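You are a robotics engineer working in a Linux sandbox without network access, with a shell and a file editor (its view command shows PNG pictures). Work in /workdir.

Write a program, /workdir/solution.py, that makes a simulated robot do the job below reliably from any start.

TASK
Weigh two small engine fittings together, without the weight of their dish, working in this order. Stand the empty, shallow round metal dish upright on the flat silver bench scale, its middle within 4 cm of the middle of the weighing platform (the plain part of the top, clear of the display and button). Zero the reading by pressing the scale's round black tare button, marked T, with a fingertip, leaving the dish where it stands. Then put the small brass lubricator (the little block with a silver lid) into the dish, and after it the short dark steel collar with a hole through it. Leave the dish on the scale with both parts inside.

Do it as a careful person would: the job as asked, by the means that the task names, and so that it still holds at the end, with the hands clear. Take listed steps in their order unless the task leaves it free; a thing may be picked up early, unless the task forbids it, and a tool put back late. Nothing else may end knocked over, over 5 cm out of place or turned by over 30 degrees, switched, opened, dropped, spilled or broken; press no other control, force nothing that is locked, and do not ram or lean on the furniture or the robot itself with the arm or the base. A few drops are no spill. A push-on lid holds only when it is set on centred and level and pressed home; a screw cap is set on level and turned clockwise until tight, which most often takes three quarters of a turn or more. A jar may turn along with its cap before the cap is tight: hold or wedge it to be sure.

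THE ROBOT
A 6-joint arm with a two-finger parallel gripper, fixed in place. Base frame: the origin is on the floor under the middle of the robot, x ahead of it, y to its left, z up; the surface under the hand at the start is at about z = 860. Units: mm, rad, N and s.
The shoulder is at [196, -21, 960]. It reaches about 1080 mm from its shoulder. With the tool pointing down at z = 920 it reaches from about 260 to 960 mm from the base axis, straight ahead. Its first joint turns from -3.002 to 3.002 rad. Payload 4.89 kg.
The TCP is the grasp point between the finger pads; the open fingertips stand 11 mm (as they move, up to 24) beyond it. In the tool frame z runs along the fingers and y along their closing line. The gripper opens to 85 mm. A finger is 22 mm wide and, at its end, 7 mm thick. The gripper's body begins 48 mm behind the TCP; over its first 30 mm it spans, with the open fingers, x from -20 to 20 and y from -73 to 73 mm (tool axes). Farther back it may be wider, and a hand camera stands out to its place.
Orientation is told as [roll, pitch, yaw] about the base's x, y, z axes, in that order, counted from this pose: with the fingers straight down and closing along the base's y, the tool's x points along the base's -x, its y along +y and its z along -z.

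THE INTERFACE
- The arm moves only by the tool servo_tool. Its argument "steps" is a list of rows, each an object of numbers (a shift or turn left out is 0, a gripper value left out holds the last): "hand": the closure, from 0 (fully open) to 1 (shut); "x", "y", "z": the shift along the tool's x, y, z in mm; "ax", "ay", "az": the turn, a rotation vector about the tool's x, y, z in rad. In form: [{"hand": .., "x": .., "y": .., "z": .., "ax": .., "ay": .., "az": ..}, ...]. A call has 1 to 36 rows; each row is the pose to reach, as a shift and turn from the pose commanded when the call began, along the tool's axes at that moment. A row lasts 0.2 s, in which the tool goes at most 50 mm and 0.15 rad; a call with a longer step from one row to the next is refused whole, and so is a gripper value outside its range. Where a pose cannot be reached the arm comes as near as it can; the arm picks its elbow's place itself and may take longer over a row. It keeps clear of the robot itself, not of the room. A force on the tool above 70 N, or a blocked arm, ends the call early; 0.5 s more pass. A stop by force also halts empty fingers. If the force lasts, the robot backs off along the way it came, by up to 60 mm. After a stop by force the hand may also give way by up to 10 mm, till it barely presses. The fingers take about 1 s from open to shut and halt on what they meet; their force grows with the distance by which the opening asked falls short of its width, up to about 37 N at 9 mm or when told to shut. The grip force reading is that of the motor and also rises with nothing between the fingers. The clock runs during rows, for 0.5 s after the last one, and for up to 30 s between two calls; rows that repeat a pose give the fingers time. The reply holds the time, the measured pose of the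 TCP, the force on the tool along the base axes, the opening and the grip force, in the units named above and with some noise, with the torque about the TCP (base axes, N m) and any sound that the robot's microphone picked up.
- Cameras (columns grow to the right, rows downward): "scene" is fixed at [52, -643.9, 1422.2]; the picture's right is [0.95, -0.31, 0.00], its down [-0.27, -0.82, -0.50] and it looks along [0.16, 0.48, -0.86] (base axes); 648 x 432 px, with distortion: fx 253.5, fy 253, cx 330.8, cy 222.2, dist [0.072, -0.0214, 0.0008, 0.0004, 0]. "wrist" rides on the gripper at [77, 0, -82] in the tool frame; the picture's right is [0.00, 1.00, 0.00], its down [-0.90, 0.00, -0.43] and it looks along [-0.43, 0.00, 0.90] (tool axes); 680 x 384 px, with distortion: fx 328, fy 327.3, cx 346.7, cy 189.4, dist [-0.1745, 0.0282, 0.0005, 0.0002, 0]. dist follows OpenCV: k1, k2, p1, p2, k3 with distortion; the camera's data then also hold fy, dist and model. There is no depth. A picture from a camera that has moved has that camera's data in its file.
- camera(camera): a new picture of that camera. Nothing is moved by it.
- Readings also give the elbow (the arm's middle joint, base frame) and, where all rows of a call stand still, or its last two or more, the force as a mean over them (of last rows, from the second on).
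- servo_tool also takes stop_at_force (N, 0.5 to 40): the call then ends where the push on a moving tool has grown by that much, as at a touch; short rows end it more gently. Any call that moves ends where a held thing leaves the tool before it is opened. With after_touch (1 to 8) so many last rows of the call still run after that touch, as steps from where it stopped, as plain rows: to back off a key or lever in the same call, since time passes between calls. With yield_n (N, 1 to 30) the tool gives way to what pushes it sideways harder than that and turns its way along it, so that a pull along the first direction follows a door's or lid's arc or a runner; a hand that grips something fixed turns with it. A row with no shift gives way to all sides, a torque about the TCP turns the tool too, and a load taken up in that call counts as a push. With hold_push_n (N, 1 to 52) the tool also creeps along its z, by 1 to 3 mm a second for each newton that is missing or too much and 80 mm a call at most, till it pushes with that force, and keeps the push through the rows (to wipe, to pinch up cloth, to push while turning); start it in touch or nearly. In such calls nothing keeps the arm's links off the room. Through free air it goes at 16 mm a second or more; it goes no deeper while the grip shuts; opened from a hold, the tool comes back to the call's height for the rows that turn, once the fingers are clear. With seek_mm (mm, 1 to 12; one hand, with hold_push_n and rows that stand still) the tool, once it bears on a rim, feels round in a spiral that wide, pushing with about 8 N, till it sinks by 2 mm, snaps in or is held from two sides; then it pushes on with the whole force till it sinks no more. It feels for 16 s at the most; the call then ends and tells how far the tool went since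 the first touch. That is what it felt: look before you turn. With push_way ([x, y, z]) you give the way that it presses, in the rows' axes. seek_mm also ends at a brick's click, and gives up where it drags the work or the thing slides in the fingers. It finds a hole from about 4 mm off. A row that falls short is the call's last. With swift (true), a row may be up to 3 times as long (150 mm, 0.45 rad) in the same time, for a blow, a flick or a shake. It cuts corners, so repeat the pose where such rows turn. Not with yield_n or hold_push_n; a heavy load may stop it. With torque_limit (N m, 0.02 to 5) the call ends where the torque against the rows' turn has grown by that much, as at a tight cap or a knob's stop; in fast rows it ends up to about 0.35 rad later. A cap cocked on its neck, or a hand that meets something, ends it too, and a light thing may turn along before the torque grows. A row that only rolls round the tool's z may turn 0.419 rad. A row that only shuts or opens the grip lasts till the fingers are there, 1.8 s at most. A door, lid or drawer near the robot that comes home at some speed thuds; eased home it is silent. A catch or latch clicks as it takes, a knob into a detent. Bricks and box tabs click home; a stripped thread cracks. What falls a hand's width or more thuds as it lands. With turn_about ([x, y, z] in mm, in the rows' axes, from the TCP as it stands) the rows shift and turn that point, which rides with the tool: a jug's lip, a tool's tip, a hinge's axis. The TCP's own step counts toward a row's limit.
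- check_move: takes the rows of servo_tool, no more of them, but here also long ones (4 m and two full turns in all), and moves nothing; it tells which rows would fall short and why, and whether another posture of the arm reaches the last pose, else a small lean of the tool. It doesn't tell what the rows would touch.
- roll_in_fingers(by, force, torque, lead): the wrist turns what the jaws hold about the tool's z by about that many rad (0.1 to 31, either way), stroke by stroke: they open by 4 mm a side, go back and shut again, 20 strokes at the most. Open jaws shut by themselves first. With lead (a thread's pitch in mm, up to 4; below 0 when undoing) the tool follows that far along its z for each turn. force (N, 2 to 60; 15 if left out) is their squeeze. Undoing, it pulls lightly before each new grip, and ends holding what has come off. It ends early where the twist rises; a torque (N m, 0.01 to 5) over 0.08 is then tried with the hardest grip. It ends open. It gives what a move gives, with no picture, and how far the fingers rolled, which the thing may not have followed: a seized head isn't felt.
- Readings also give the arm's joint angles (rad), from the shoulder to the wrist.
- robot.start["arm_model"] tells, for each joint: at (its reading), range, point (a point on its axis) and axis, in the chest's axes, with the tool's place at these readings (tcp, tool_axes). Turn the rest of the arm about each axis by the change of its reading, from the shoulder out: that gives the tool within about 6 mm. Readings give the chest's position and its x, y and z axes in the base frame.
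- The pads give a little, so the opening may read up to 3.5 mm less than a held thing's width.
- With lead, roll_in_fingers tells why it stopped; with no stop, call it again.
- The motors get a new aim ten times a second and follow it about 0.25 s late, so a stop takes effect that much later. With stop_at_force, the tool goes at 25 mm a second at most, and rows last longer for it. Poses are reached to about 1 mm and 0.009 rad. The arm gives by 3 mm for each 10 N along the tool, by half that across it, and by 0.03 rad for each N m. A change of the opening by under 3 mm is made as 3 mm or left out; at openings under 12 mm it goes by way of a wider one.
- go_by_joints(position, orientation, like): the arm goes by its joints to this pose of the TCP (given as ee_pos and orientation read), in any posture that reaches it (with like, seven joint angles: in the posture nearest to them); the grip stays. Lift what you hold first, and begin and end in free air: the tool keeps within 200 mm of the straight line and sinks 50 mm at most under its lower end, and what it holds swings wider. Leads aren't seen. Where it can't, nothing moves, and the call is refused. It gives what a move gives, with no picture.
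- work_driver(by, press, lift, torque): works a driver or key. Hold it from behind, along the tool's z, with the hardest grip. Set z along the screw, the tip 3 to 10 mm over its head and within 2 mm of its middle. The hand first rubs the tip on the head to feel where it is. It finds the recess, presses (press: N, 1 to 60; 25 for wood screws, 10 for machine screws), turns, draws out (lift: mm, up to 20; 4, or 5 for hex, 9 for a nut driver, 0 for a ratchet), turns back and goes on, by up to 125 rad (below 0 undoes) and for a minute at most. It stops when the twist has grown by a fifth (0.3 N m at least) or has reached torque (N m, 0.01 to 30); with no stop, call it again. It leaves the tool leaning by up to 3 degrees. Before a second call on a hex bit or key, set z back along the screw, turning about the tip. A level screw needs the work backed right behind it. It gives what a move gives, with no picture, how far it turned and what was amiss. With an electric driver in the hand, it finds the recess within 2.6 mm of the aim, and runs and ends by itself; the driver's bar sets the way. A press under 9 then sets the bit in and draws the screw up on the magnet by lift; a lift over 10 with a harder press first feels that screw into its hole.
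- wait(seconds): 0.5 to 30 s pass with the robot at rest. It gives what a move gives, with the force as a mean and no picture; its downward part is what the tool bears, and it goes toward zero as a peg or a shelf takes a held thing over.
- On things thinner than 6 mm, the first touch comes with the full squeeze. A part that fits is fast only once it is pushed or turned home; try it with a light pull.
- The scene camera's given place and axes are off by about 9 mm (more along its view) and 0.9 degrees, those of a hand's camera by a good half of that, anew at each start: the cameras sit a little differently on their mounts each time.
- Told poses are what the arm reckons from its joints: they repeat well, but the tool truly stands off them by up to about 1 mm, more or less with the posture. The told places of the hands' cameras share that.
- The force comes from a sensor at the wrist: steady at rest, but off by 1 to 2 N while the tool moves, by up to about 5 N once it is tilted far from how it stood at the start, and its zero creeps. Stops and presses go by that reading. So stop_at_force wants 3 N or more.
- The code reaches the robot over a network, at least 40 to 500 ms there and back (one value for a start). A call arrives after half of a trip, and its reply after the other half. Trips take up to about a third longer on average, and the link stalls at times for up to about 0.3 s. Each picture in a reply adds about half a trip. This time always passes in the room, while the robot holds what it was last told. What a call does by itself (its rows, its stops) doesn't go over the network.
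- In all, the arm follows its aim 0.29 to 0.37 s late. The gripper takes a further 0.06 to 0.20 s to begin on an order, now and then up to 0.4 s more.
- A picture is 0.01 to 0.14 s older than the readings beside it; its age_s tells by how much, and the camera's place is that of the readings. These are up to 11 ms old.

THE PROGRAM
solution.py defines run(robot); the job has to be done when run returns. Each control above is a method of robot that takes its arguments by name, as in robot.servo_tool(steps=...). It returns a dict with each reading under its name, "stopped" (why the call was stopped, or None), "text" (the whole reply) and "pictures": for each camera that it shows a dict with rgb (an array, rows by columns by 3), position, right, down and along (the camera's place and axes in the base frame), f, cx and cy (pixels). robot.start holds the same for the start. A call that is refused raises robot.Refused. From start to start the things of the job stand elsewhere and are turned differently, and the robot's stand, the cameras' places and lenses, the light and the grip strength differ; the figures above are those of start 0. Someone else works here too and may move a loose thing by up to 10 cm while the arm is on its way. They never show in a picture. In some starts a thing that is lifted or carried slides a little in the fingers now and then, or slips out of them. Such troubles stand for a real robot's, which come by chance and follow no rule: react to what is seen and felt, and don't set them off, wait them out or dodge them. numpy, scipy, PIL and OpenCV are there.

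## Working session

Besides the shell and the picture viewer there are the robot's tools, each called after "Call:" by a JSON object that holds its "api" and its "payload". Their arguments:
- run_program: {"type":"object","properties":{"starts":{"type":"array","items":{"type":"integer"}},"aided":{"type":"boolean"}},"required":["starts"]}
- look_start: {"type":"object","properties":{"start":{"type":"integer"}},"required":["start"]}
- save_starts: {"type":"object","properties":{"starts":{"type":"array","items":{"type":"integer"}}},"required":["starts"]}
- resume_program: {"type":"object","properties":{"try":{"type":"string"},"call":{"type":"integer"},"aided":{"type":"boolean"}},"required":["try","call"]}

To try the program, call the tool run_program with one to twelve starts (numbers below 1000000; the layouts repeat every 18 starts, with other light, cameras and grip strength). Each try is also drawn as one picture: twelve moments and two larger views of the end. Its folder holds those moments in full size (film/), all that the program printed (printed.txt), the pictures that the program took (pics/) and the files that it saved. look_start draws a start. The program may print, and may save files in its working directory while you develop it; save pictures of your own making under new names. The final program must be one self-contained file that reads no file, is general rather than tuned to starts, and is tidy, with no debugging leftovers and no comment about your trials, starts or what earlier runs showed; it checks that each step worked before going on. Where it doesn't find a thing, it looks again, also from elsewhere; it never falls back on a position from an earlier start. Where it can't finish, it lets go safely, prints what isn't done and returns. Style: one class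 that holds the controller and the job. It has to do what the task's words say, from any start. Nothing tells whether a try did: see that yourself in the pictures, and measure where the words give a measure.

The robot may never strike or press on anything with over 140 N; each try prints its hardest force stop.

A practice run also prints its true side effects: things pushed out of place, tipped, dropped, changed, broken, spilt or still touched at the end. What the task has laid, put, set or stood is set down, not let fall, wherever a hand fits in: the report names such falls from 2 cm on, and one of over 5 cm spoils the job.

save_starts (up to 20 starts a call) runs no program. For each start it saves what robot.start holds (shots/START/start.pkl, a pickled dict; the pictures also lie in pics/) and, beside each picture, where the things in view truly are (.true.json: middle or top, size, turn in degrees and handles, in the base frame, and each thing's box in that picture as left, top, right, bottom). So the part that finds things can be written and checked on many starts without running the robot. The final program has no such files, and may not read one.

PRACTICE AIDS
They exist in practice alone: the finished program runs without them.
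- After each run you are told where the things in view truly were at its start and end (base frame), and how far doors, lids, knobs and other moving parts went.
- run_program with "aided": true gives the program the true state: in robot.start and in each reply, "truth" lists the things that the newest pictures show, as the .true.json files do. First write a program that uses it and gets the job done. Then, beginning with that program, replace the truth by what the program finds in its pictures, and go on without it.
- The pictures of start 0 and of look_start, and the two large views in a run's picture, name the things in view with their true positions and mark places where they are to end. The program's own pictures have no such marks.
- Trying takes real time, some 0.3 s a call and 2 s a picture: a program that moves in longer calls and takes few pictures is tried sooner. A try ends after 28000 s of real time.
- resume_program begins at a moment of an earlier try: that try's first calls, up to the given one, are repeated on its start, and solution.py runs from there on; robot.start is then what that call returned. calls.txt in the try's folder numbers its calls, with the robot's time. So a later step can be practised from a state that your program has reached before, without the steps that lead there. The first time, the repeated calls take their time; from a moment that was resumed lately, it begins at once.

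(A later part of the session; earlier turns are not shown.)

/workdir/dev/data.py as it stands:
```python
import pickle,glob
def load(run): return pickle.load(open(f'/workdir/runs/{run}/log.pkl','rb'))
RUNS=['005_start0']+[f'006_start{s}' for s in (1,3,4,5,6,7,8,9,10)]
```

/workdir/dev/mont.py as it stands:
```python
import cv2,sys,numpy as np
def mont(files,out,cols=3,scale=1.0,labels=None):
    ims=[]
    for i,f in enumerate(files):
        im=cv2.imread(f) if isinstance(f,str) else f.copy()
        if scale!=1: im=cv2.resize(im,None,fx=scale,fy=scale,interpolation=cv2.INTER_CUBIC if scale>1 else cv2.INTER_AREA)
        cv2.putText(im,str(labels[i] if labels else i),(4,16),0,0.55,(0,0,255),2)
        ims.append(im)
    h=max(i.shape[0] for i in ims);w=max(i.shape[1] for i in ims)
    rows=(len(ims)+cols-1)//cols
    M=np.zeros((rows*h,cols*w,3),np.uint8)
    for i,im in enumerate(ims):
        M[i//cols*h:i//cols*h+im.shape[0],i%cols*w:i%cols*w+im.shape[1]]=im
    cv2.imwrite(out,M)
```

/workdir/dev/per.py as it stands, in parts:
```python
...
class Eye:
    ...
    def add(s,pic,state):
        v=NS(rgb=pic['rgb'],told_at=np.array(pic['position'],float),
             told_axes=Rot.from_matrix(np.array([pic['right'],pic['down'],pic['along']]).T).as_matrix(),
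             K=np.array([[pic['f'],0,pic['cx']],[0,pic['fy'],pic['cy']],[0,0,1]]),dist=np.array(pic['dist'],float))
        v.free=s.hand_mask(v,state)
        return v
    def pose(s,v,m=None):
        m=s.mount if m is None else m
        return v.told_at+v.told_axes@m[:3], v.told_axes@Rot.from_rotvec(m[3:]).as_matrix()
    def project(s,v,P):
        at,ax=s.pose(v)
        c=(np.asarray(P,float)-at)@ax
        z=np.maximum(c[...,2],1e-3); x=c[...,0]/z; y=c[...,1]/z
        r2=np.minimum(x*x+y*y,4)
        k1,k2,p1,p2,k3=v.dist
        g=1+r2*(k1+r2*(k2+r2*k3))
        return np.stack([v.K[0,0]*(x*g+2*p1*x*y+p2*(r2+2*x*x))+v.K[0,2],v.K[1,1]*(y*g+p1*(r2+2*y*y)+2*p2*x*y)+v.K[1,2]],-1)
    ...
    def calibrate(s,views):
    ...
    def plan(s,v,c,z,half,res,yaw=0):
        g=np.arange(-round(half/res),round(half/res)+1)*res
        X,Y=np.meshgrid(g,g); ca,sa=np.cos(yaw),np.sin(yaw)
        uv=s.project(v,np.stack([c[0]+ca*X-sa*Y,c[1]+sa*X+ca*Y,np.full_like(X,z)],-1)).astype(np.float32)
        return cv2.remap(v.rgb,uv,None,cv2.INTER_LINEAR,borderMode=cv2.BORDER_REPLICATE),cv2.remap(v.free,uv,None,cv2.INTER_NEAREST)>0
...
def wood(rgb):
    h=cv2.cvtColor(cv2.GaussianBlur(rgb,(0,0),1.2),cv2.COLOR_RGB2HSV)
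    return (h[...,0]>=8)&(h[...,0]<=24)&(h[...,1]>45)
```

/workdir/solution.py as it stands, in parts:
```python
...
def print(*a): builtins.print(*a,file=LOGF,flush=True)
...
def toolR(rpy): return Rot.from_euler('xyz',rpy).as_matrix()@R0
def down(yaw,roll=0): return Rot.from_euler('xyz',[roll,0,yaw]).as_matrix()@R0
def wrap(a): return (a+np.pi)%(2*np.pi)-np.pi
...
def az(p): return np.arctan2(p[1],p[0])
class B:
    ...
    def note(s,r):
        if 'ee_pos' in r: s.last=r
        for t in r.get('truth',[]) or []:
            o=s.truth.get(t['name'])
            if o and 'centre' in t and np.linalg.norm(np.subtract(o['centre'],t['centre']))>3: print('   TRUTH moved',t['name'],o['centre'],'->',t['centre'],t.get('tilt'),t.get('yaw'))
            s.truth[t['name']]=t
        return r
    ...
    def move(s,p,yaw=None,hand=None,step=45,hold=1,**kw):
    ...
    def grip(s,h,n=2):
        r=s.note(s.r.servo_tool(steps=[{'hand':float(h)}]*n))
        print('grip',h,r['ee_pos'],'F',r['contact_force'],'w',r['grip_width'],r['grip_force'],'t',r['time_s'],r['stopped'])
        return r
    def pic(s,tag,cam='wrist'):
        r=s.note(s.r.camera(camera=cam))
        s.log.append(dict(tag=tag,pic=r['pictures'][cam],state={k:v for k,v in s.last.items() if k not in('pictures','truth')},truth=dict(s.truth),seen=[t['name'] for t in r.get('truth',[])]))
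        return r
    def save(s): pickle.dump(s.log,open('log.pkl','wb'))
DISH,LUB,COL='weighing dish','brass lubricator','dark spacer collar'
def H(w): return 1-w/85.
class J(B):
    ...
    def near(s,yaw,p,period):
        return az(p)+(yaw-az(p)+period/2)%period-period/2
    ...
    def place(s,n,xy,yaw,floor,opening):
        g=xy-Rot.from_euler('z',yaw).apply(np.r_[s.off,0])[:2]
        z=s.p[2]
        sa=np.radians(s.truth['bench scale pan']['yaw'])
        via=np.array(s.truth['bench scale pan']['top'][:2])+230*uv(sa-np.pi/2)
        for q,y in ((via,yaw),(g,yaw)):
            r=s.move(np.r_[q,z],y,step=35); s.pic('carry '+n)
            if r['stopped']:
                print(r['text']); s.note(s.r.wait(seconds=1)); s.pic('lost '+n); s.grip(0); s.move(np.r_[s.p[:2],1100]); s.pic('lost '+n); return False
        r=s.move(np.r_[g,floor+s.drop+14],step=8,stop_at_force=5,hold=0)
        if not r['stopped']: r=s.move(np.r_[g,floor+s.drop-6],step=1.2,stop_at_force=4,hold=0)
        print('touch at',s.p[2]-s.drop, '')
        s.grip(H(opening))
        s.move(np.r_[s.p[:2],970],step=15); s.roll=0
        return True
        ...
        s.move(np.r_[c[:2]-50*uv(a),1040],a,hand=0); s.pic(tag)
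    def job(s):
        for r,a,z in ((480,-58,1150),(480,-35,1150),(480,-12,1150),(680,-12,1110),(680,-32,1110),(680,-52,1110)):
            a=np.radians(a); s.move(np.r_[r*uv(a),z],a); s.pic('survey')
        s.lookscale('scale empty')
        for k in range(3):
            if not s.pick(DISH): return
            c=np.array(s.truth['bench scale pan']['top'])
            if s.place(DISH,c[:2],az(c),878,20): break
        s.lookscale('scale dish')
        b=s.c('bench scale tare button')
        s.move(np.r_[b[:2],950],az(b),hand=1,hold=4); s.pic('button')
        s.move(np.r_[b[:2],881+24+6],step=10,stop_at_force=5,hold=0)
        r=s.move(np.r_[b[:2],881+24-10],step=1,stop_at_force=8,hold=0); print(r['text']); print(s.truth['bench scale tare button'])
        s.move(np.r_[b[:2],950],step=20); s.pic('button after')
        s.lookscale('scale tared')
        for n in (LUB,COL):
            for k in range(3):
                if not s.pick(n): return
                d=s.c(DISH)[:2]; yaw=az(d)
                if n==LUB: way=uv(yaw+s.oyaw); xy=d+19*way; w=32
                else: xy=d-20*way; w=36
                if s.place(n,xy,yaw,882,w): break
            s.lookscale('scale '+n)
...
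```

```bash
cd /workdir/dev; python3 - <<'E'
from data import *
from per import *
from mont import mont
import pickle
M=pickle.load(open('mounts.pkl','rb'))
acc={}
def put(k,im): acc.setdefault(k,[]).append(im.astype(np.float32))
for r in RUNS:
    L=load(r); e=Eye(); e.mount=M[r]
    for l in L:
        v=e.add(l['pic'],l['state']); T=l['truth']; tag=l['tag']
        if tag in('look brass lubricator','hover brass lubricator'):
            t=T['brass lubricator']
            for z in (887,890): put(f'lub{z}',e.plan(v,t['centre'],z,25,0.125,np.radians(t['yaw']))[0])
        if tag in('look dark spacer collar','hover dark spacer collar'):
            put('col',e.plan(v,T['dark spacer collar']['centre'],883,25,0.125)[0])
        if tag in('look weighing dish','hover weighing dish'):
            put('dish',e.plan(v,T['weighing dish']['centre'],895,50,0.25)[0])
        if tag=='scale empty':
            t=T['bench scale']; put('scale',e.plan(v,t['centre'],878,125,0.625,np.radians(t['yaw']))[0])
        if tag=='button':
            t=T['bench scale']; put('button',e.plan(v,T['bench scale tare button']['centre'],881,25,0.125,np.radians(t['yaw']))[0])
        if tag=='scale tared':
            t=T['bench scale']; a=np.radians(t['yaw']); c=np.array(t['centre'][:2])-85*np.array([-np.sin(a),np.cos(a)])
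            put('disp',e.plan(v,c,878,50,0.25,a)[0])
        if tag=='hover weighing dish' and r==RUNS[3]: put('mask',cv2.resize(v.rgb*(0.5+v.free[...,None]/510),(401,226)))
ims=[]
for k,a in acc.items():
    im=np.mean(a,0).astype(np.uint8)[:,:,::-1].copy()
    for q in range(0,401,40):
        cv2.line(im,(q,0),(q,8),(0,0,255)); cv2.line(im,(0,q),(8,q),(0,0,255))
        for p in range(0,401,40): cv2.circle(im,(p,q),1,(255,0,0),-1)
    ims.append(im)
mont(ims,'a.png',cols=4,labels=list(acc))
E
```

```text
(no output)
```

View /workdir/dev/a.png

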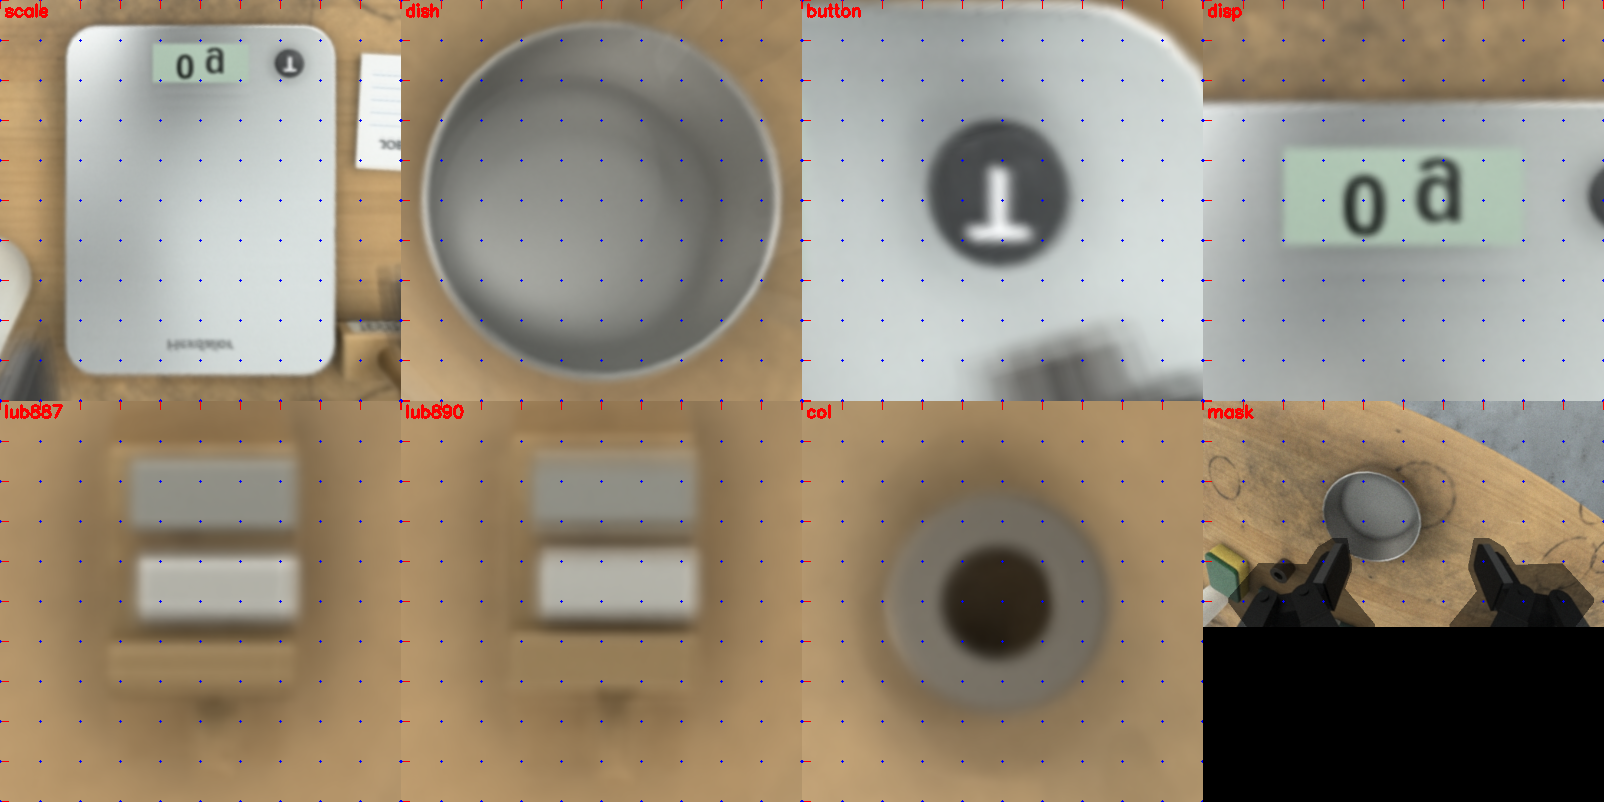

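```bash
cd /workdir/dev; python3 - <<'E'
from data import *
from per import *
import pickle
M=pickle.load(open('mounts.pkl','rb'))
np.set_printoptions(suppress=True,precision=2,linewidth=170)
def tint(a): a=a.astype(float)+5; return np.log(a[...,0]/a[...,2])
for r in RUNS:
    L=load(r); e=Eye(); e.mount=M[r]; D={}
    for l in L:
        v=e.add(l['pic'],l['state']); T=l['truth']; tag=l['tag']; k=tag.split()[0]
        if k not in('survey','look','hover'): continue
        k='s' if k=='survey' else 'c'
        def smp(key,c,z,half,yaw=0,off=(0,0)):
            c=np.array(c[:2])+Rot.from_euler('z',yaw).apply([*off,0])[:2]
            im,ok=e.plan(v,c,z,half,half/3,yaw)
            if ok.all() and np.linalg.norm(e.pose(v)[0][:2]-c)<300: D.setdefault(key,[]).append(np.median(tint(im)))
        t=T['brass lubricator'] if 'brass lubricator' in T else None
        if t and t['centre'][2]<880:
            smp(k+'lid',t['centre'],887,2,np.radians(t['yaw']),(2,-13.5)); smp(k+'lid',t['centre'],887,2,np.radians(t['yaw']),(2,-2)); smp(k+'ridge',t['centre'],890,1.5,np.radians(t['yaw']),(0,8.5))
        t=T.get('dark spacer collar')
        if t:
            for a in (0,2,4): smp(k+'col',t['centre'],883,1,a,(10.5,0))
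        t=T.get('weighing dish')
        if t and t['centre'][2]<885: smp('dish',t['centre'],895,20)
        smp('scale',T['bench scale pan']['top'],878,20)
        if k=='s':
            w=wood(v.rgb)&(v.free>0); D.setdefault('wood',[]).extend(np.percentile(tint(v.rgb)[w],[5,50])); D.setdefault('woodmed',[]).append(np.median(tint(v.rgb)[w]))
            D.setdefault('hand',[]).append(np.median(tint(v.rgb)[(v.free==0)&(v.rgb.max(2)<90)]))
    print(r[4:],' '.join(f'{k}:{min(a):.2f}..{max(a):.2f}' for k,a in sorted(D.items())))
E
```

```text
start0 ccol:0.13..0.22 clid:0.03..0.06 cridge:0.47..0.53 dish:0.02..0.03 hand:-0.01..0.02 scale:0.00..0.00 scol:0.13..0.23 slid:0.03..0.06 sridge:0.48..0.51 wood:0.29..0.48 woodmed:0.47..0.48
start1 ccol:0.15..0.17 clid:0.05..0.07 cridge:0.50..0.53 dish:0.04..0.05 hand:0.00..0.03 scale:-0.02..-0.02 scol:0.15..0.26 slid:0.06..0.08 sridge:0.49..0.56 wood:0.31..0.51 woodmed:0.49..0.51
start3 ccol:0.12..0.15 clid:0.02..0.04 cridge:0.46..0.48 dish:0.01..0.02 hand:-0.05..-0.02 scale:-0.06..-0.06 scol:0.12..0.16 slid:-0.02..0.05 sridge:0.46..0.47 wood:0.30..0.48 woodmed:0.46..0.48
start4 ccol:0.13..0.22 clid:0.02..0.04 cridge:0.47..0.47 dish:0.00..0.03 hand:-0.02..0.00 scol:0.12..0.24 slid:0.03..0.05 sridge:0.46..0.47 wood:0.31..0.48 woodmed:0.46..0.48
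start5 ccol:0.19..0.21 clid:0.07..0.11 cridge:0.47..0.55 dish:0.07..0.09 hand:0.03..0.06 scale:0.01..0.01 scol:0.19..0.22 slid:0.08..0.11 sridge:0.52..0.54 wood:0.35..0.55 woodmed:0.53..0.55
start6 ccol:0.14..0.16 clid:0.04..0.05 cridge:0.49..0.50 dish:-0.04..0.04 hand:-0.04..-0.02 scale:-0.05..-0.05 scol:0.14..0.19 slid:0.03..0.05 sridge:0.47..0.48 wood:0.30..0.50 woodmed:0.46..0.50
start7 ccol:0.24..0.27 clid:0.13..0.16 cridge:0.58..0.59 dish:0.12..0.13 hand:0.08..0.11 scale:0.05..0.05 scol:0.24..0.29 slid:0.11..0.18 sridge:0.56..0.63 wood:0.37..0.58 woodmed:0.57..0.58
start8 ccol:0.10..0.14 clid:0.02..0.04 cridge:0.46..0.48 dish:0.01..0.02 hand:-0.04..-0.02 scale:-0.05..-0.05 scol:0.12..0.17 slid:0.02..0.04 sridge:0.45..0.49 wood:0.30..0.49 woodmed:0.46..0.49
start9 ccol:0.14..0.27 clid:0.02..0.05 cridge:0.46..0.50 dish:0.03..0.04 hand:-0.03..-0.01 scol:0.14..0.21 slid:0.04..0.06 sridge:0.45..0.49 wood:0.32..0.50 woodmed:0.48..0.50
start10 ccol:0.11..0.14 clid:0.03..0.05 cridge:0.47..0.48 dish:0.01..0.03 hand:-0.01..0.02 scale:-0.04..-0.04 scol:0.12..0.29 slid:0.02..0.06 sridge:0.45..0.49 wood:0.29..0.48 woodmed:0.46..0.48
```

```bash
cd /workdir/dev; cat > per2.py <<'E'
from per import *
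def circle(r,x=0,y=0):
    a=np.linspace(0,2*np.pi,48,endpoint=False); return np.c_[x+r*np.cos(a),y+r*np.sin(a)]
def box(x0,x1,y0,y1,r=0):
    a=np.linspace(0,np.pi/2,7 if r else 1)
    return np.concatenate([np.c_[x+r*np.cos(a+k*np.pi/2),y+r*np.sin(a+k*np.pi/2)] for k,(x,y) in enumerate([(x1-r,y1-r),(x0+r,y1-r),(x0+r,y0+r),(x1-r,y0+r)])])
# x along the thing (stub / back of scale), y to its left
LID=[box(-14,-5,-12,8.8),box(-2,6,-12,8)]
SH=dict(
 dish=NS(top=35,edges=[circle(44.3)],grey=[circle(41)],brown=[],period=0),
 collar=NS(top=23,edges=[circle(14),circle(7)],grey=[circle(13),circle(8)],brown=[],period=0),
 lub=NS(top=27,edges=LID+[box(9,15.5,-12,12)],grey=LID,brown=[box(8,15,-11,11)],period=360),
 scale=NS(top=18,edges=[box(-109,109,-84,84,18),box(-98,-74,-30,30),circle(9,-86,-55)],grey=[box(-65,100,-75,75)],brown=[],period=360),
 button=NS(top=21,edges=[circle(9)],grey=[circle(8)],brown=[],period=0))
def colours(v):
    L=np.log(cv2.GaussianBlur(v.rgb.astype(np.float32),(0,0),0.6)+8)
    hand=(v.free==0)&(v.rgb.max(2)<100)
    L-=np.median(L[hand]-L[hand].mean(1,keepdims=True),0)
    warm=L[...,0]-L[...,2]; green=L[...,1]-0.55*L[...,0]-0.45*L[...,2]
    off=np.clip(1.5-np.abs(green)/0.08,0,1)
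    grey=np.clip((0.32-warm)/0.12,0,1)*np.clip((warm+0.25)/0.1,0,1)*off
    brown=np.clip((warm-0.18)/0.12,0,1)*off
    v.layers=np.dstack([L,grey,brown]).astype(np.float32)
def planl(e,v,c,z,half,res,yaw=0):
    g=np.arange(-round(half/res),round(half/res)+1)*res
    X,Y=np.meshgrid(g,g); ca,sa=np.cos(yaw),np.sin(yaw)
    P=np.stack([c[0]+ca*X-sa*Y,c[1]+sa*X+ca*Y,np.full_like(X,z)],-1)
    uv=e.project(v,P).astype(np.float32)
    d=P-e.pose(v)[0]
    w=(cv2.remap(v.free,uv,None,cv2.INTER_NEAREST)>0)*np.abs(d[...,2])/np.linalg.norm(d,axis=-1)**3*1e5
    return cv2.remap(v.layers,uv,None,cv2.INTER_LINEAR,borderMode=cv2.BORDER_REPLICATE),w.astype(np.float32)
EPS=0.035
def evidence(e,views,c,z,half,res):
    tot=0;W=0
    for v in views:
        im,w=planl(e,v,c,z,half,res)
        gx,gy=[cv2.Sobel(im[...,:3],-1,i,1-i,scale=1/(8*res)) for i in (1,0)]
        xx,yy,xy=[cv2.GaussianBlur((a*b).mean(-1),(0,0),max(0.6/res,0.6)) for a,b in((gx,gx),(gy,gy),(gx,gy))]
        n=xx+yy+EPS**2
        tot=tot+np.dstack([(xx-yy)/n,2*xy/n,im[...,3],im[...,4]])*w[...,None]; W=W+w
    return tot/(W[...,None]+1e-6),(W>0).astype(np.float32)
def kernels(sh,yaw,res):
    T=np.array([[np.cos(yaw),np.sin(yaw)],[-np.sin(yaw),np.cos(yaw)]])/res
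    r=int(max(np.linalg.norm(p,axis=1).max() for p in sh.edges)/res)+2
    K=np.zeros((5,2*r+1,2*r+1),np.float32)
    for poly in sh.edges:
        P=poly@T+r
        for a,b in zip(P,np.roll(P,-1,0)):
            l=np.linalg.norm(b-a); n=int(2*l)+1
            q=np.round(a+(b-a)*(np.arange(n)[:,None]+.5)/n).astype(int); t=2*np.arctan2(*(b-a)[::-1])
            for k,val in enumerate((-np.cos(t),-np.sin(t),1)): np.add.at(K[k],(q[:,1],q[:,0]),val*l/n)
    K[:3]/=K[2].sum()
    for k,polys in ((3,sh.grey),(4,sh.brown)):
        if polys:
            cv2.fillPoly(K[k],[np.round(p@T+r).astype(np.int32) for p in polys],1.); K[k]/=K[k].sum()
    return K
def scoremap(F,seen,sh,yaws,res):
    best=None
    f=lambda a,k:cv2.filter2D(np.ascontiguousarray(a),-1,k,borderType=cv2.BORDER_CONSTANT)
    for y in yaws:
        K=kernels(sh,y,res)
        S=np.maximum(f(F[...,0],K[0])+f(F[...,1],K[1]),0)/np.maximum(f(seen,K[2]),0.7)
        for k,ch in ((3,2),(4,3)):
            if K[k].any(): S=S*f(F[...,ch],K[k])/np.maximum(f(seen,K[k]),0.7)
        if best is None: best=S;ang=np.full(S.shape,y)
        else: ang[S>best]=y; best=np.maximum(best,S)
    return best,ang
def peaks(S,ang,c,half,res,n=4,gap=20):
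    S=S.copy(); out=[]; h=S.shape[0]//2
    for _ in range(n):
        i,j=np.unravel_index(S.argmax(),S.shape)
        out.append((float(S[i,j]),np.array([c[0]+(j-h)*res,c[1]+(i-h)*res]),ang[i,j]))
        cv2.circle(S,(int(j),int(i)),int(gap/res),0,-1)
    return out
E
cat > t1.py <<'E'
from data import *
from per2 import *
import pickle,time
M=pickle.load(open('mounts.pkl','rb'))
np.set_printoptions(suppress=True,precision=1,linewidth=170)
NM=dict(dish='weighing dish',collar='dark spacer collar',lub='brass lubricator',scale='bench scale')
for r in RUNS:
    L=load(r); e=Eye(); e.mount=M[r]
    V=[e.add(l['pic'],l['state']) for l in L[:7]]
    for v in V: colours(v)
    T=L[6]['truth']; o=[]; t0=time.time()
    for k,res,st in (('dish',1.5,0),('collar',1.25,0),('lub',1.25,15),('scale',3,3)):
        sh=SH[k]; c=(550,-400)
        F,seen=evidence(e,V,c,860+sh.top,500,res)
        S,ang=scoremap(F,seen,sh,np.radians(np.arange(0,360,st)) if st else [0],res)
        P=peaks(S,ang,c,500,res); t=T[NM[k]]; tc=np.array(t['centre'][:2]); ty=np.radians(t['yaw']+90)
        if k=='lub': tc=tc-4*np.array([np.cos(ty),np.sin(ty)])
        hit=[p for p in P if np.linalg.norm(p[1]-tc)<10]; fp=[p for p in P if np.linalg.norm(p[1]-tc)>=10]
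        o.append(f"{k} "+(f"{hit[0][0]:.2f} e{np.linalg.norm(hit[0][1]-tc):.1f}"+(f" a{(np.degrees(hit[0][2]-ty)+180)%360-180:.0f}" if st else '') if hit else 'MISS')+f" fp {fp[0][0]:.2f}@{fp[0][1].astype(int)}")
    print(r[4:],' | '.join(o),round(time.time()-t0,1))
E
python3 t1.py
```

```text
start0 dish 0.76 e1.8 fp 0.34@[ 67 -25] | collar 0.64 e2.0 fp 0.38@[1041 -468] | lub 0.48 e0.1 a0 fp 0.37@[1038 -221] | scale 0.64 e1.4 a0 fp 0.37@[ 991 -421] 7.9
start1 dish 0.79 e2.1 fp 0.50@[ 851 -719] | collar 0.66 e1.7 fp 0.36@[ 395 -632] | lub 0.42 e0.8 a7 fp 0.38@[1037 -203] | scale 0.72 e0.0 a0 fp 0.39@[ 973 -424] 7.6
start3 dish 0.69 e1.1 fp 0.42@[ 784 -793] | collar 0.57 e1.1 fp 0.38@[ 932 -427] | lub 0.43 e1.1 a-4 fp 0.30@[ 843 -476] | scale 0.69 e1.0 a0 fp 0.36@[ 463 -712] 7.2
start4 dish 0.71 e1.6 fp 0.42@[ 691 -859] | collar 0.63 e1.6 fp 0.37@[ 866 -508] | lub 0.49 e0.9 a4 fp 0.31@[ 846 -486] | scale 0.69 e1.4 a0 fp 0.36@[ 379 -772] 7.2
start5 dish 0.80 e0.0 fp 0.34@[  92 -281] | collar 0.66 e0.6 fp 0.35@[ 332 -708] | lub 0.46 e1.4 a0 fp 0.36@[ 888 -473] | scale 0.70 e1.4 a0 fp 0.37@[ 418 -721] 7.1
start6 dish 0.76 e3.2 fp 0.46@[ 868 -788] | collar 0.58 e1.6 fp 0.41@[ 998 -423] | lub 0.50 e0.3 a4 fp 0.36@[ 871 -510] | scale 0.69 e1.0 a0 fp 0.38@[ 508 -688] 7.1
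start7 dish 0.73 e1.5 fp 0.27@[ 973 -230] | collar 0.55 e1.8 fp 0.38@[ 316 -667] | lub 0.37 e1.6 a-4 fp 0.30@[1022 -340] | scale 0.68 e2.2 a0 fp 0.36@[ 397 -688] 6.9
start8 dish 0.78 e1.6 fp 0.27@[ 868 -557] | collar 0.61 e1.1 fp 0.38@[ 362 -702] | lub 0.42 e1.0 a4 fp 0.35@[ 818 -553] | scale 0.69 e2.2 a0 fp 0.36@[ 445 -718] 7.0
start9 dish 0.80 e0.7 fp 0.45@[ 764 -857] | collar 0.65 e1.2 fp 0.38@[ 328 -707] | lub 0.40 e0.3 a-7 fp 0.35@[ 908 -476] | scale 0.69 e1.4 a-1 fp 0.37@[ 412 -727] 6.9
start10 dish 0.76 e1.1 fp 0.43@[  82 -277] | collar 0.70 e1.5 fp 0.35@[ 370 -638] | lub 0.45 e0.3 a2 fp 0.38@[1003 -200] | scale 0.69 e1.4 a2 fp 0.35@[ 457 -640] 6.9
```

```bash
cd /workdir/dev; cat > t2.py <<'E'
from data import *
from per2 import *
import pickle,time
M=pickle.load(open('mounts.pkl','rb'))
np.set_printoptions(suppress=True,precision=1,linewidth=170)
NM=dict(dish='weighing dish',collar='dark spacer collar',lub='brass lubricator',scale='bench scale',button='bench scale tare button')
R={}
for r in RUNS:
    L=load(r); e=Eye(); e.mount=M[r]
    for l in L[7:]:
        tag=l['tag']; w=tag.split()
        if w[0] in('look','hover','down','lifted'): ks=[k for k in NM if NM[k]==' '.join(w[1:])]
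        elif tag=='scale dark spacer collar': ks=['dish','collar','lub','scale']
        elif tag=='scale empty': ks=['scale']
        elif tag=='button': ks=['button']
        elif w[0]=='carry' and 'lub' in tag and l['state']['ee_pos'][1]<-640: ks=['dish']
        else: continue
        v=e.add(l['pic'],l['state']); colours(v)
        for k in ks:
            sh=SH[k]; t=l['truth'][NM[k]]; tc=np.array(t['centre'][:2]); ty=np.radians(t.get('yaw',0)+90)
            if k=='lub': tc=tc-4*np.array([np.cos(ty),np.sin(ty)])
            base=t['foot_top_z'][0] if 'foot_top_z' in t else 860
            res=1.5 if k=='scale' else 0.75; half=150
            if base>900: res=0.5; half=80
            F,seen=evidence(e,[v],tc,base+sh.top,half,res)
            S,ang=scoremap(F,seen,sh,ty+np.radians(np.arange(0,360,12)) if sh.period else [0],res)
            P=peaks(S,ang,tc,half,res)
            hit=[p for p in P if np.linalg.norm(p[1]-tc)<10]; fp=[p for p in P if np.linalg.norm(p[1]-tc)>=10]
            R.setdefault((k,w[0]),[]).append((hit[0][0] if hit else 0,np.linalg.norm(hit[0][1]-tc) if hit else 99,abs((np.degrees(hit[0][2]-ty)+180)%360-180) if hit and sh.period else 0,fp[0][0]))
for k,a in sorted(R.items()):
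    a=np.array(a); print(k,len(a),'score %.2f..%.2f err max %.1f ang %.0f fp max %.2f'%(a[:,0].min(),a[:,0].max(),a[:,1].max(),a[:,2].max(),a[:,3].max()))
E
time python3 t2.py
```

```text
('button', 'button') 10 score 0.96..0.97 err max 1.7 ang 0 fp max 0.41
('collar', 'down') 1 score 0.82..0.82 err max 1.1 ang 0 fp max 0.07
('collar', 'hover') 11 score 0.73..0.87 err max 1.7 ang 0 fp max 0.40
('collar', 'lifted') 10 score 0.77..0.94 err max 1.4 ang 0 fp max 0.30
('collar', 'look') 11 score 0.75..0.85 err max 1.7 ang 0 fp max 0.36
('collar', 'scale') 10 score 0.75..0.92 err max 1.5 ang 0 fp max 0.38
('dish', 'carry') 10 score 0.48..0.84 err max 1.7 ang 0 fp max 0.32
('dish', 'down') 1 score 0.52..0.52 err max 1.1 ang 0 fp max 0.21
('dish', 'hover') 10 score 0.90..0.93 err max 2.2 ang 0 fp max 0.24
('dish', 'lifted') 10 score 0.38..0.46 err max 4.5 ang 0 fp max 0.19
('dish', 'look') 10 score 0.89..0.94 err max 1.7 ang 0 fp max 0.26
('dish', 'scale') 10 score 0.75..0.85 err max 1.7 ang 0 fp max 0.33
('lub', 'down') 3 score 0.71..0.71 err max 1.7 ang 0 fp max 0.24
('lub', 'hover') 14 score 0.63..0.76 err max 1.7 ang 0 fp max 0.35
('lub', 'lifted') 14 score 0.00..0.75 err max 99.0 ang 180 fp max 0.28
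('lub', 'look') 14 score 0.61..0.74 err max 1.5 ang 0 fp max 0.35
('lub', 'scale') 10 score 0.68..0.80 err max 2.2 ang 0 fp max 0.55
('scale', 'scale') 20 score 0.79..0.85 err max 1.5 ang 0 fp max 0.45
real	1m22.697s
user	1m22.872s
sys	0m0.249s
```

```bash
cd /workdir; cp solution.py dev/aided.py; python3 - <<'E'
t=open('solution.py').read()
t=t.replace("def down(yaw,roll=0): return Rot.from_euler('xyz',[roll,0,yaw])","def down(yaw,roll=0,pitch=0): return Rot.from_euler('xyz',[roll,pitch,yaw])")
t=t[:t.index("    def job(s):")]+'''
    def goR(s,p,R,step=30):
        p0=s.p;R0_=s.R; w=Rot.from_matrix(R0_.T@R).as_rotvec(); d=R0_.T@(np.array(p)-p0)
        n=int(max(1,np.linalg.norm(w)/0.13,np.linalg.norm(d)/step))+1
        rows=[dict(zip(('x','y','z','ax','ay','az'),map(float,np.r_[d,w]*min(i,n)/n))) for i in range(1,n+2)]
        s.note(s.r.servo_tool(steps=rows))
    def job(s):
        rng=np.random.default_rng(int(s.p[0]*10)+int(s.r.start['pictures']['scene']['f']*10))
        for r,a,z in ((480,-58,1150),(480,-35,1150),(480,-12,1150),(680,-12,1110),(680,-32,1110),(680,-52,1110)):
            a=np.radians(a); s.move(np.r_[r*uv(a),z],a); s.pic('survey')
        for n in (LUB,COL):
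          for k in range(4):
            c=s.c(n); a=az(c)
            s.move(np.r_[s.p[:2],1000],hold=0)
            t=s.truth[n]
            yaw=s.near(np.radians(t['yaw'])+np.pi/2,c,np.pi) if n==LUB else a
            s.move(np.r_[c[:2],950],yaw,hand=H(56)); s.move(np.r_[c[:2],888],yaw,step=10,stop_at_force=6); s.grip(1)
            s.move(np.r_[c[:2],950],yaw)
            spots=[np.array(q) for q in [(450,-350),(520,-290),(580,-230),(400,-400),(480,-420),(620,-300),(560,-350)]]
            oth=[s.c(m)[:2] for m in (DISH,LUB,COL) if m!=n]
            q=max(spots,key=lambda q:min(np.linalg.norm(q-o) for o in oth)+rng.uniform(0,60))
            s.move(np.r_[q,950],az(q))
            ang=rng.uniform(0.95,1.1)
            R=down(az(q),rng.choice([-1,1])*ang,0) if (n==LUB and k%2==0) else down(az(q),0,ang)
            s.goR(np.r_[q,925 if (n==LUB and k%2==0) else 905],R); s.grip(H(50))
            s.goR(np.r_[q,1000],down(az(q))); s.note(s.r.wait(seconds=2))
            s.move(np.r_[q,1100],az(q),hand=0); s.pic('high '+n)
            c=s.c(n); a=az(c)
            s.move(np.r_[c[:2]+20*uv(a),1000],a); s.pic('look '+n)
            c=s.c(n)
            s.move(np.r_[c[:2],950],a+rng.uniform(-1.3,1.3)); s.pic('hover '+n)
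            print('POSE',s.truth[n])
def run(robot):
    j=J(robot)
    try: j.job()
    finally: j.save()
'''
open('solution.py','w').write(t)
E
```

```text
(no output)
```

Call:
{"api": "run_program", "payload": {"starts": [11,14], "aided": true}}

```text
start 11: the program ran to its end; ended at 271 s after 140 calls; force stops 0; side effects: mesh crank was changed; picture: runs/007_start11/film.png
truly, at the start (base frame, mm): weighing dish middle [417.0, -246.0, 878.0], turned -92.0 degrees; bench scale pan top [442.0, -716.0, 878.0], turned -136.0 degrees; bench scale tare button middle [330.0, -679.0, 879.0], slid to -0.0 (shut 0.0, open 2.0); brass lubricator middle [585.0, -366.0, 875.0], turned 80.0 degrees; dark spacer collar middle [479.0, -408.0, 871.0], turned -112.0 degrees; sponge middle [530.0, -504.0, 876.0]; ink pad middle [285.0, -537.0, 868.0], turned -136.0 degrees; mesh rig crank middle [719.0, -399.0, 900.0], turned to 0.0 degrees (shut 0.0, open 360.0)
truly, at the end (base frame, mm): weighing dish middle [417.0, -246.0, 878.0], turned -92.0 degrees; bench scale pan top [442.0, -716.0, 878.0], turned -136.0 degrees; bench scale tare button middle [330.0, -679.0, 879.0], slid to -0.0 (shut 0.0, open 2.0); brass lubricator middle [619.0, -297.0, 875.0], turned 66.0 degrees; dark spacer collar middle [477.0, -419.0, 874.0], turned -132.0 degrees; sponge middle [530.0, -504.0, 876.0]; ink pad middle [285.0, -537.0, 868.0], turned -136.0 degrees; mesh rig crank middle [720.0, -402.0, 900.0], turned to -30.6 degrees (shut 0.0, open 360.0); pot of small nuts middle [572.0, -649.0, 898.0], turned -136.0 degrees; bench scale middle [430.0, -703.0, 869.0], turned -136.0 degrees; thick slide block middle [809.0, -451.0, 867.0], turned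 -141.0 degrees; gauge lifting knob middle [771.0, -634.0, 1041.0], slid to -0.0 (shut 0.0, open 24.0); thin slide block middle [854.0, -408.0, 865.0], turned -132.0 degrees; steel parts tray middle [830.0, -210.0, 871.0], turned -136.0 degrees; job card middle [272.0, -784.0, 861.0], turned -133.0 degrees; let-off valve middle [890.0, -584.0, 930.0], turned to 0.0 degrees (shut 0.0, open 90.0)
truly, parts that move: bench scale tare button slides from 0 (shut) to 2 (open) mm: -0 at the start, -0 to -0 on the way, -0 at the end; mesh rig crank turns from 0 (shut) to 360 (open) degrees: 0 at the start, -30.6 to 0 on the way, -30.6 at the end; vice jaw slides from 0 (shut) to 80 (open) mm: 0 at the start, 0 to 0 on the way, 0 at the end; vice screw bar turns from 0 (shut) to 200 (open) degrees: 0 at the start, 0 to 0 on the way, 0 at the end; test pump lever turns from 0 (shut) to 40 (open) degrees: -0 at the start, -0 to -0 on the way, -0 at the end; pump ram slides from 0 (shut) to 32 (open) mm: 0 at the start, 0 to 0 on the way, 0 at the end; gauge lifting knob slides from 0 (shut) to 24 (open) mm: -0 at the start, -0 to -0 on the way, -0 at the end; let-off valve turns from 0 (shut) to 90 (open) degrees: 0 at the start, 0 to 0 on the way, 0 at the end

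start 14: the program ran to its end; ended at 253 s after 140 calls; force stops 0; side effects: none; picture: runs/007_start14/film.png
truly, at the start (base frame, mm): weighing dish middle [551.0, -172.0, 878.0], turned 45.0 degrees; bench scale pan top [478.0, -696.0, 878.0], turned -137.0 degrees; bench scale tare button middle [367.0, -658.0, 879.0], slid to -0.0 (shut 0.0, open 2.0); brass lubricator middle [430.0, -347.0, 875.0], turned 68.0 degrees; dark spacer collar middle [688.0, -219.0, 871.0], turned -31.0 degrees
truly, at the end (base frame, mm): weighing dish middle [551.0, -172.0, 878.0], turned 45.0 degrees; bench scale pan top [478.0, -696.0, 878.0], turned -137.0 degrees; bench scale tare button middle [367.0, -658.0, 879.0], slid to -0.0 (shut 0.0, open 2.0); brass lubricator middle [376.0, -377.0, 875.0], turned 60.0 degrees; dark spacer collar middle [561.0, -350.0, 871.0], turned -111.0 degrees; sponge middle [567.0, -484.0, 876.0]; mesh rig crank middle [757.0, -381.0, 900.0], turned to 0.0 degrees (shut 0.0, open 360.0); pot of small nuts middle [609.0, -631.0, 898.0], turned -137.0 degrees; ink pad middle [322.0, -516.0, 868.0], turned -137.0 degrees; thick slide block middle [847.0, -434.0, 867.0], turned -142.0 degrees; thin slide block middle [892.0, -392.0, 865.0], turned -133.0 degrees; bench scale middle [466.0, -683.0, 869.0], turned -137.0 degrees; gauge lifting knob middle [808.0, -616.0, 1041.0], slid to -0.0 (shut 0.0, open 24.0); let-off valve middle [927.0, -568.0, 930.0], turned to 0.0 degrees (shut 0.0, open 90.0); test pump lever middle [962.0, -470.0, 1052.0], turned to -0.0 degrees (shut 0.0, open 40.0)
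truly, parts that move: bench scale tare button slides from 0 (shut) to 2 (open) mm: -0 at the start, -0 to -0 on the way, -0 at the end; vice jaw slides from 0 (shut) to 80 (open) mm: 0 at the start, 0 to 0 on the way, 0 at the end; vice screw bar turns from 0 (shut) to 200 (open) degrees: 0 at the start, 0 to 0 on the way, 0 at the end; mesh rig crank turns from 0 (shut) to 360 (open) degrees: 0 at the start, 0 to 0 on the way, 0 at the end; test pump lever turns from 0 (shut) to 40 (open) degrees: -0 at the start, -0 to -0 on the way, -0 at the end; gauge needle turns from 0 (shut) to 350 (open) degrees: -0 at the start, -0 to -0 on the way, -0 at the end; gauge lifting knob slides from 0 (shut) to 24 (open) mm: -0 at the start, -0 to -0 on the way, -0 at the end; let-off valve turns from 0 (shut) to 90 (open) degrees: 0 at the start, 0 to 0 on the way, 0 at the end
```

```bash
cd /workdir/dev; python3 - <<'E'
from data import *
from per2 import *
from mont import mont
import pickle
M=pickle.load(open('mounts.pkl','rb'))
ims=[];lab=[]
for r in ('007_start11','007_start14'):
    L=load(r); e=Eye(); e.calibrate([e.add(l['pic'],l['state']) for l in L[:7]]); M[r]=e.mount
    for l in L[7:]:
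        w=l['tag'].split(' ',1); t=l['truth'][w[1]]
        if w[0]=='high': print(r[-2:],w[1][-6:],t['centre'],t['size'],t['yaw'],t['tilt'],t['foot_top_z'],'hand',l['state']['ee_pos'][:2],'crank',l['truth']['mesh rig crank']['now'],l['truth']['mesh rig crank'].get('handles'))
        v=e.add(l['pic'],l['state'])
        if t['tilt']>20:
            ims.append(e.plan(v,t['centre'],t['foot_top_z'][1]-(0 if 'lub' in w[1] else 12),35,0.35)[0][:,:,::-1]); lab.append(w[0]+' %d'%t['tilt'])
pickle.dump(M,open('mounts.pkl','wb'))
mont(ims,'a.png',cols=9,labels=lab)
E
```

```text
11 icator [556.0, -254.0, 875.0] [24.0, 38.0, 30.0] 86.0 0 [860.0, 890.0] hand [579.2, -230.7] crank 0.0 [[742.0, -376.0, 946.0]]
11 icator [570.0, -227.0, 875.0] [24.0, 38.0, 30.0] 20.0 175 [858.0, 891.0] hand [620.4, -299.4] crank 0.0 [[742.0, -376.0, 946.0]]
11 icator [543.0, -235.0, 879.0] [24.0, 38.0, 30.0] 54.0 90 [860.0, 898.0] hand [580.3, -228.9] crank 0.0 [[742.0, -376.0, 946.0]]
11 icator [619.0, -297.0, 875.0] [24.0, 38.0, 30.0] 66.0 175 [858.0, 891.0] hand [619.6, -299.8] crank -30.6 [[752.0, -395.0, 946.0]]
11 collar [481.0, -420.0, 874.0] [28.0, 28.0, 23.0] -130.0 90 [858.0, 890.0] hand [480.6, -420.8] crank -30.6 [[752.0, -395.0, 946.0]]
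11 collar [471.0, -412.0, 898.0] [28.0, 28.0, 23.0] -140.0 151 [880.0, 916.0] hand [480.1, -419.5] crank -30.6 [[752.0, -395.0, 946.0]]
11 collar [490.0, -428.0, 871.0] [28.0, 28.0, 23.0] -152.0 180 [860.0, 883.0] hand [480.1, -419.7] crank -30.6 [[752.0, -395.0, 946.0]]
11 collar [477.0, -419.0, 874.0] [28.0, 28.0, 23.0] -132.0 90 [858.0, 891.0] hand [480.1, -419.3] crank -30.6 [[752.0, -395.0, 946.0]]
14 icator [421.0, -372.0, 875.0] [24.0, 38.0, 30.0] 49.0 0 [860.0, 890.0] hand [399.5, -399.7] crank 0.0 [[781.0, -359.0, 946.0]]
14 icator [395.0, -397.0, 879.0] [24.0, 38.0, 30.0] 36.0 90 [860.0, 898.0] hand [400.0, -400.9] crank 0.0 [[781.0, -359.0, 946.0]]
14 icator [409.0, -438.0, 875.0] [24.0, 38.0, 30.0] 52.0 175 [858.0, 891.0] hand [399.7, -399.8] crank 0.0 [[781.0, -359.0, 946.0]]
14 icator [376.0, -377.0, 875.0] [24.0, 38.0, 30.0] 60.0 175 [858.0, 891.0] hand [400.3, -400.5] crank 0.0 [[781.0, -359.0, 946.0]]
14 collar [565.0, -333.0, 874.0] [28.0, 28.0, 23.0] -121.0 90 [857.0, 890.0] hand [558.9, -349.8] crank 0.0 [[781.0, -359.0, 946.0]]
14 collar [560.0, -349.0, 871.0] [28.0, 28.0, 23.0] -133.0 180 [860.0, 883.0] hand [560.3, -350.1] crank 0.0 [[781.0, -359.0, 946.0]]
14 collar [557.0, -347.0, 874.0] [28.0, 28.0, 23.0] -122.0 90 [857.0, 891.0] hand [560.0, -350.2] crank 0.0 [[781.0, -359.0, 946.0]]
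14 collar [561.0, -350.0, 871.0] [28.0, 28.0, 23.0] -111.0 0 [860.0, 883.0] hand [560.1, -349.9] crank 0.0 [[781.0, -359.0, 946.0]]
```

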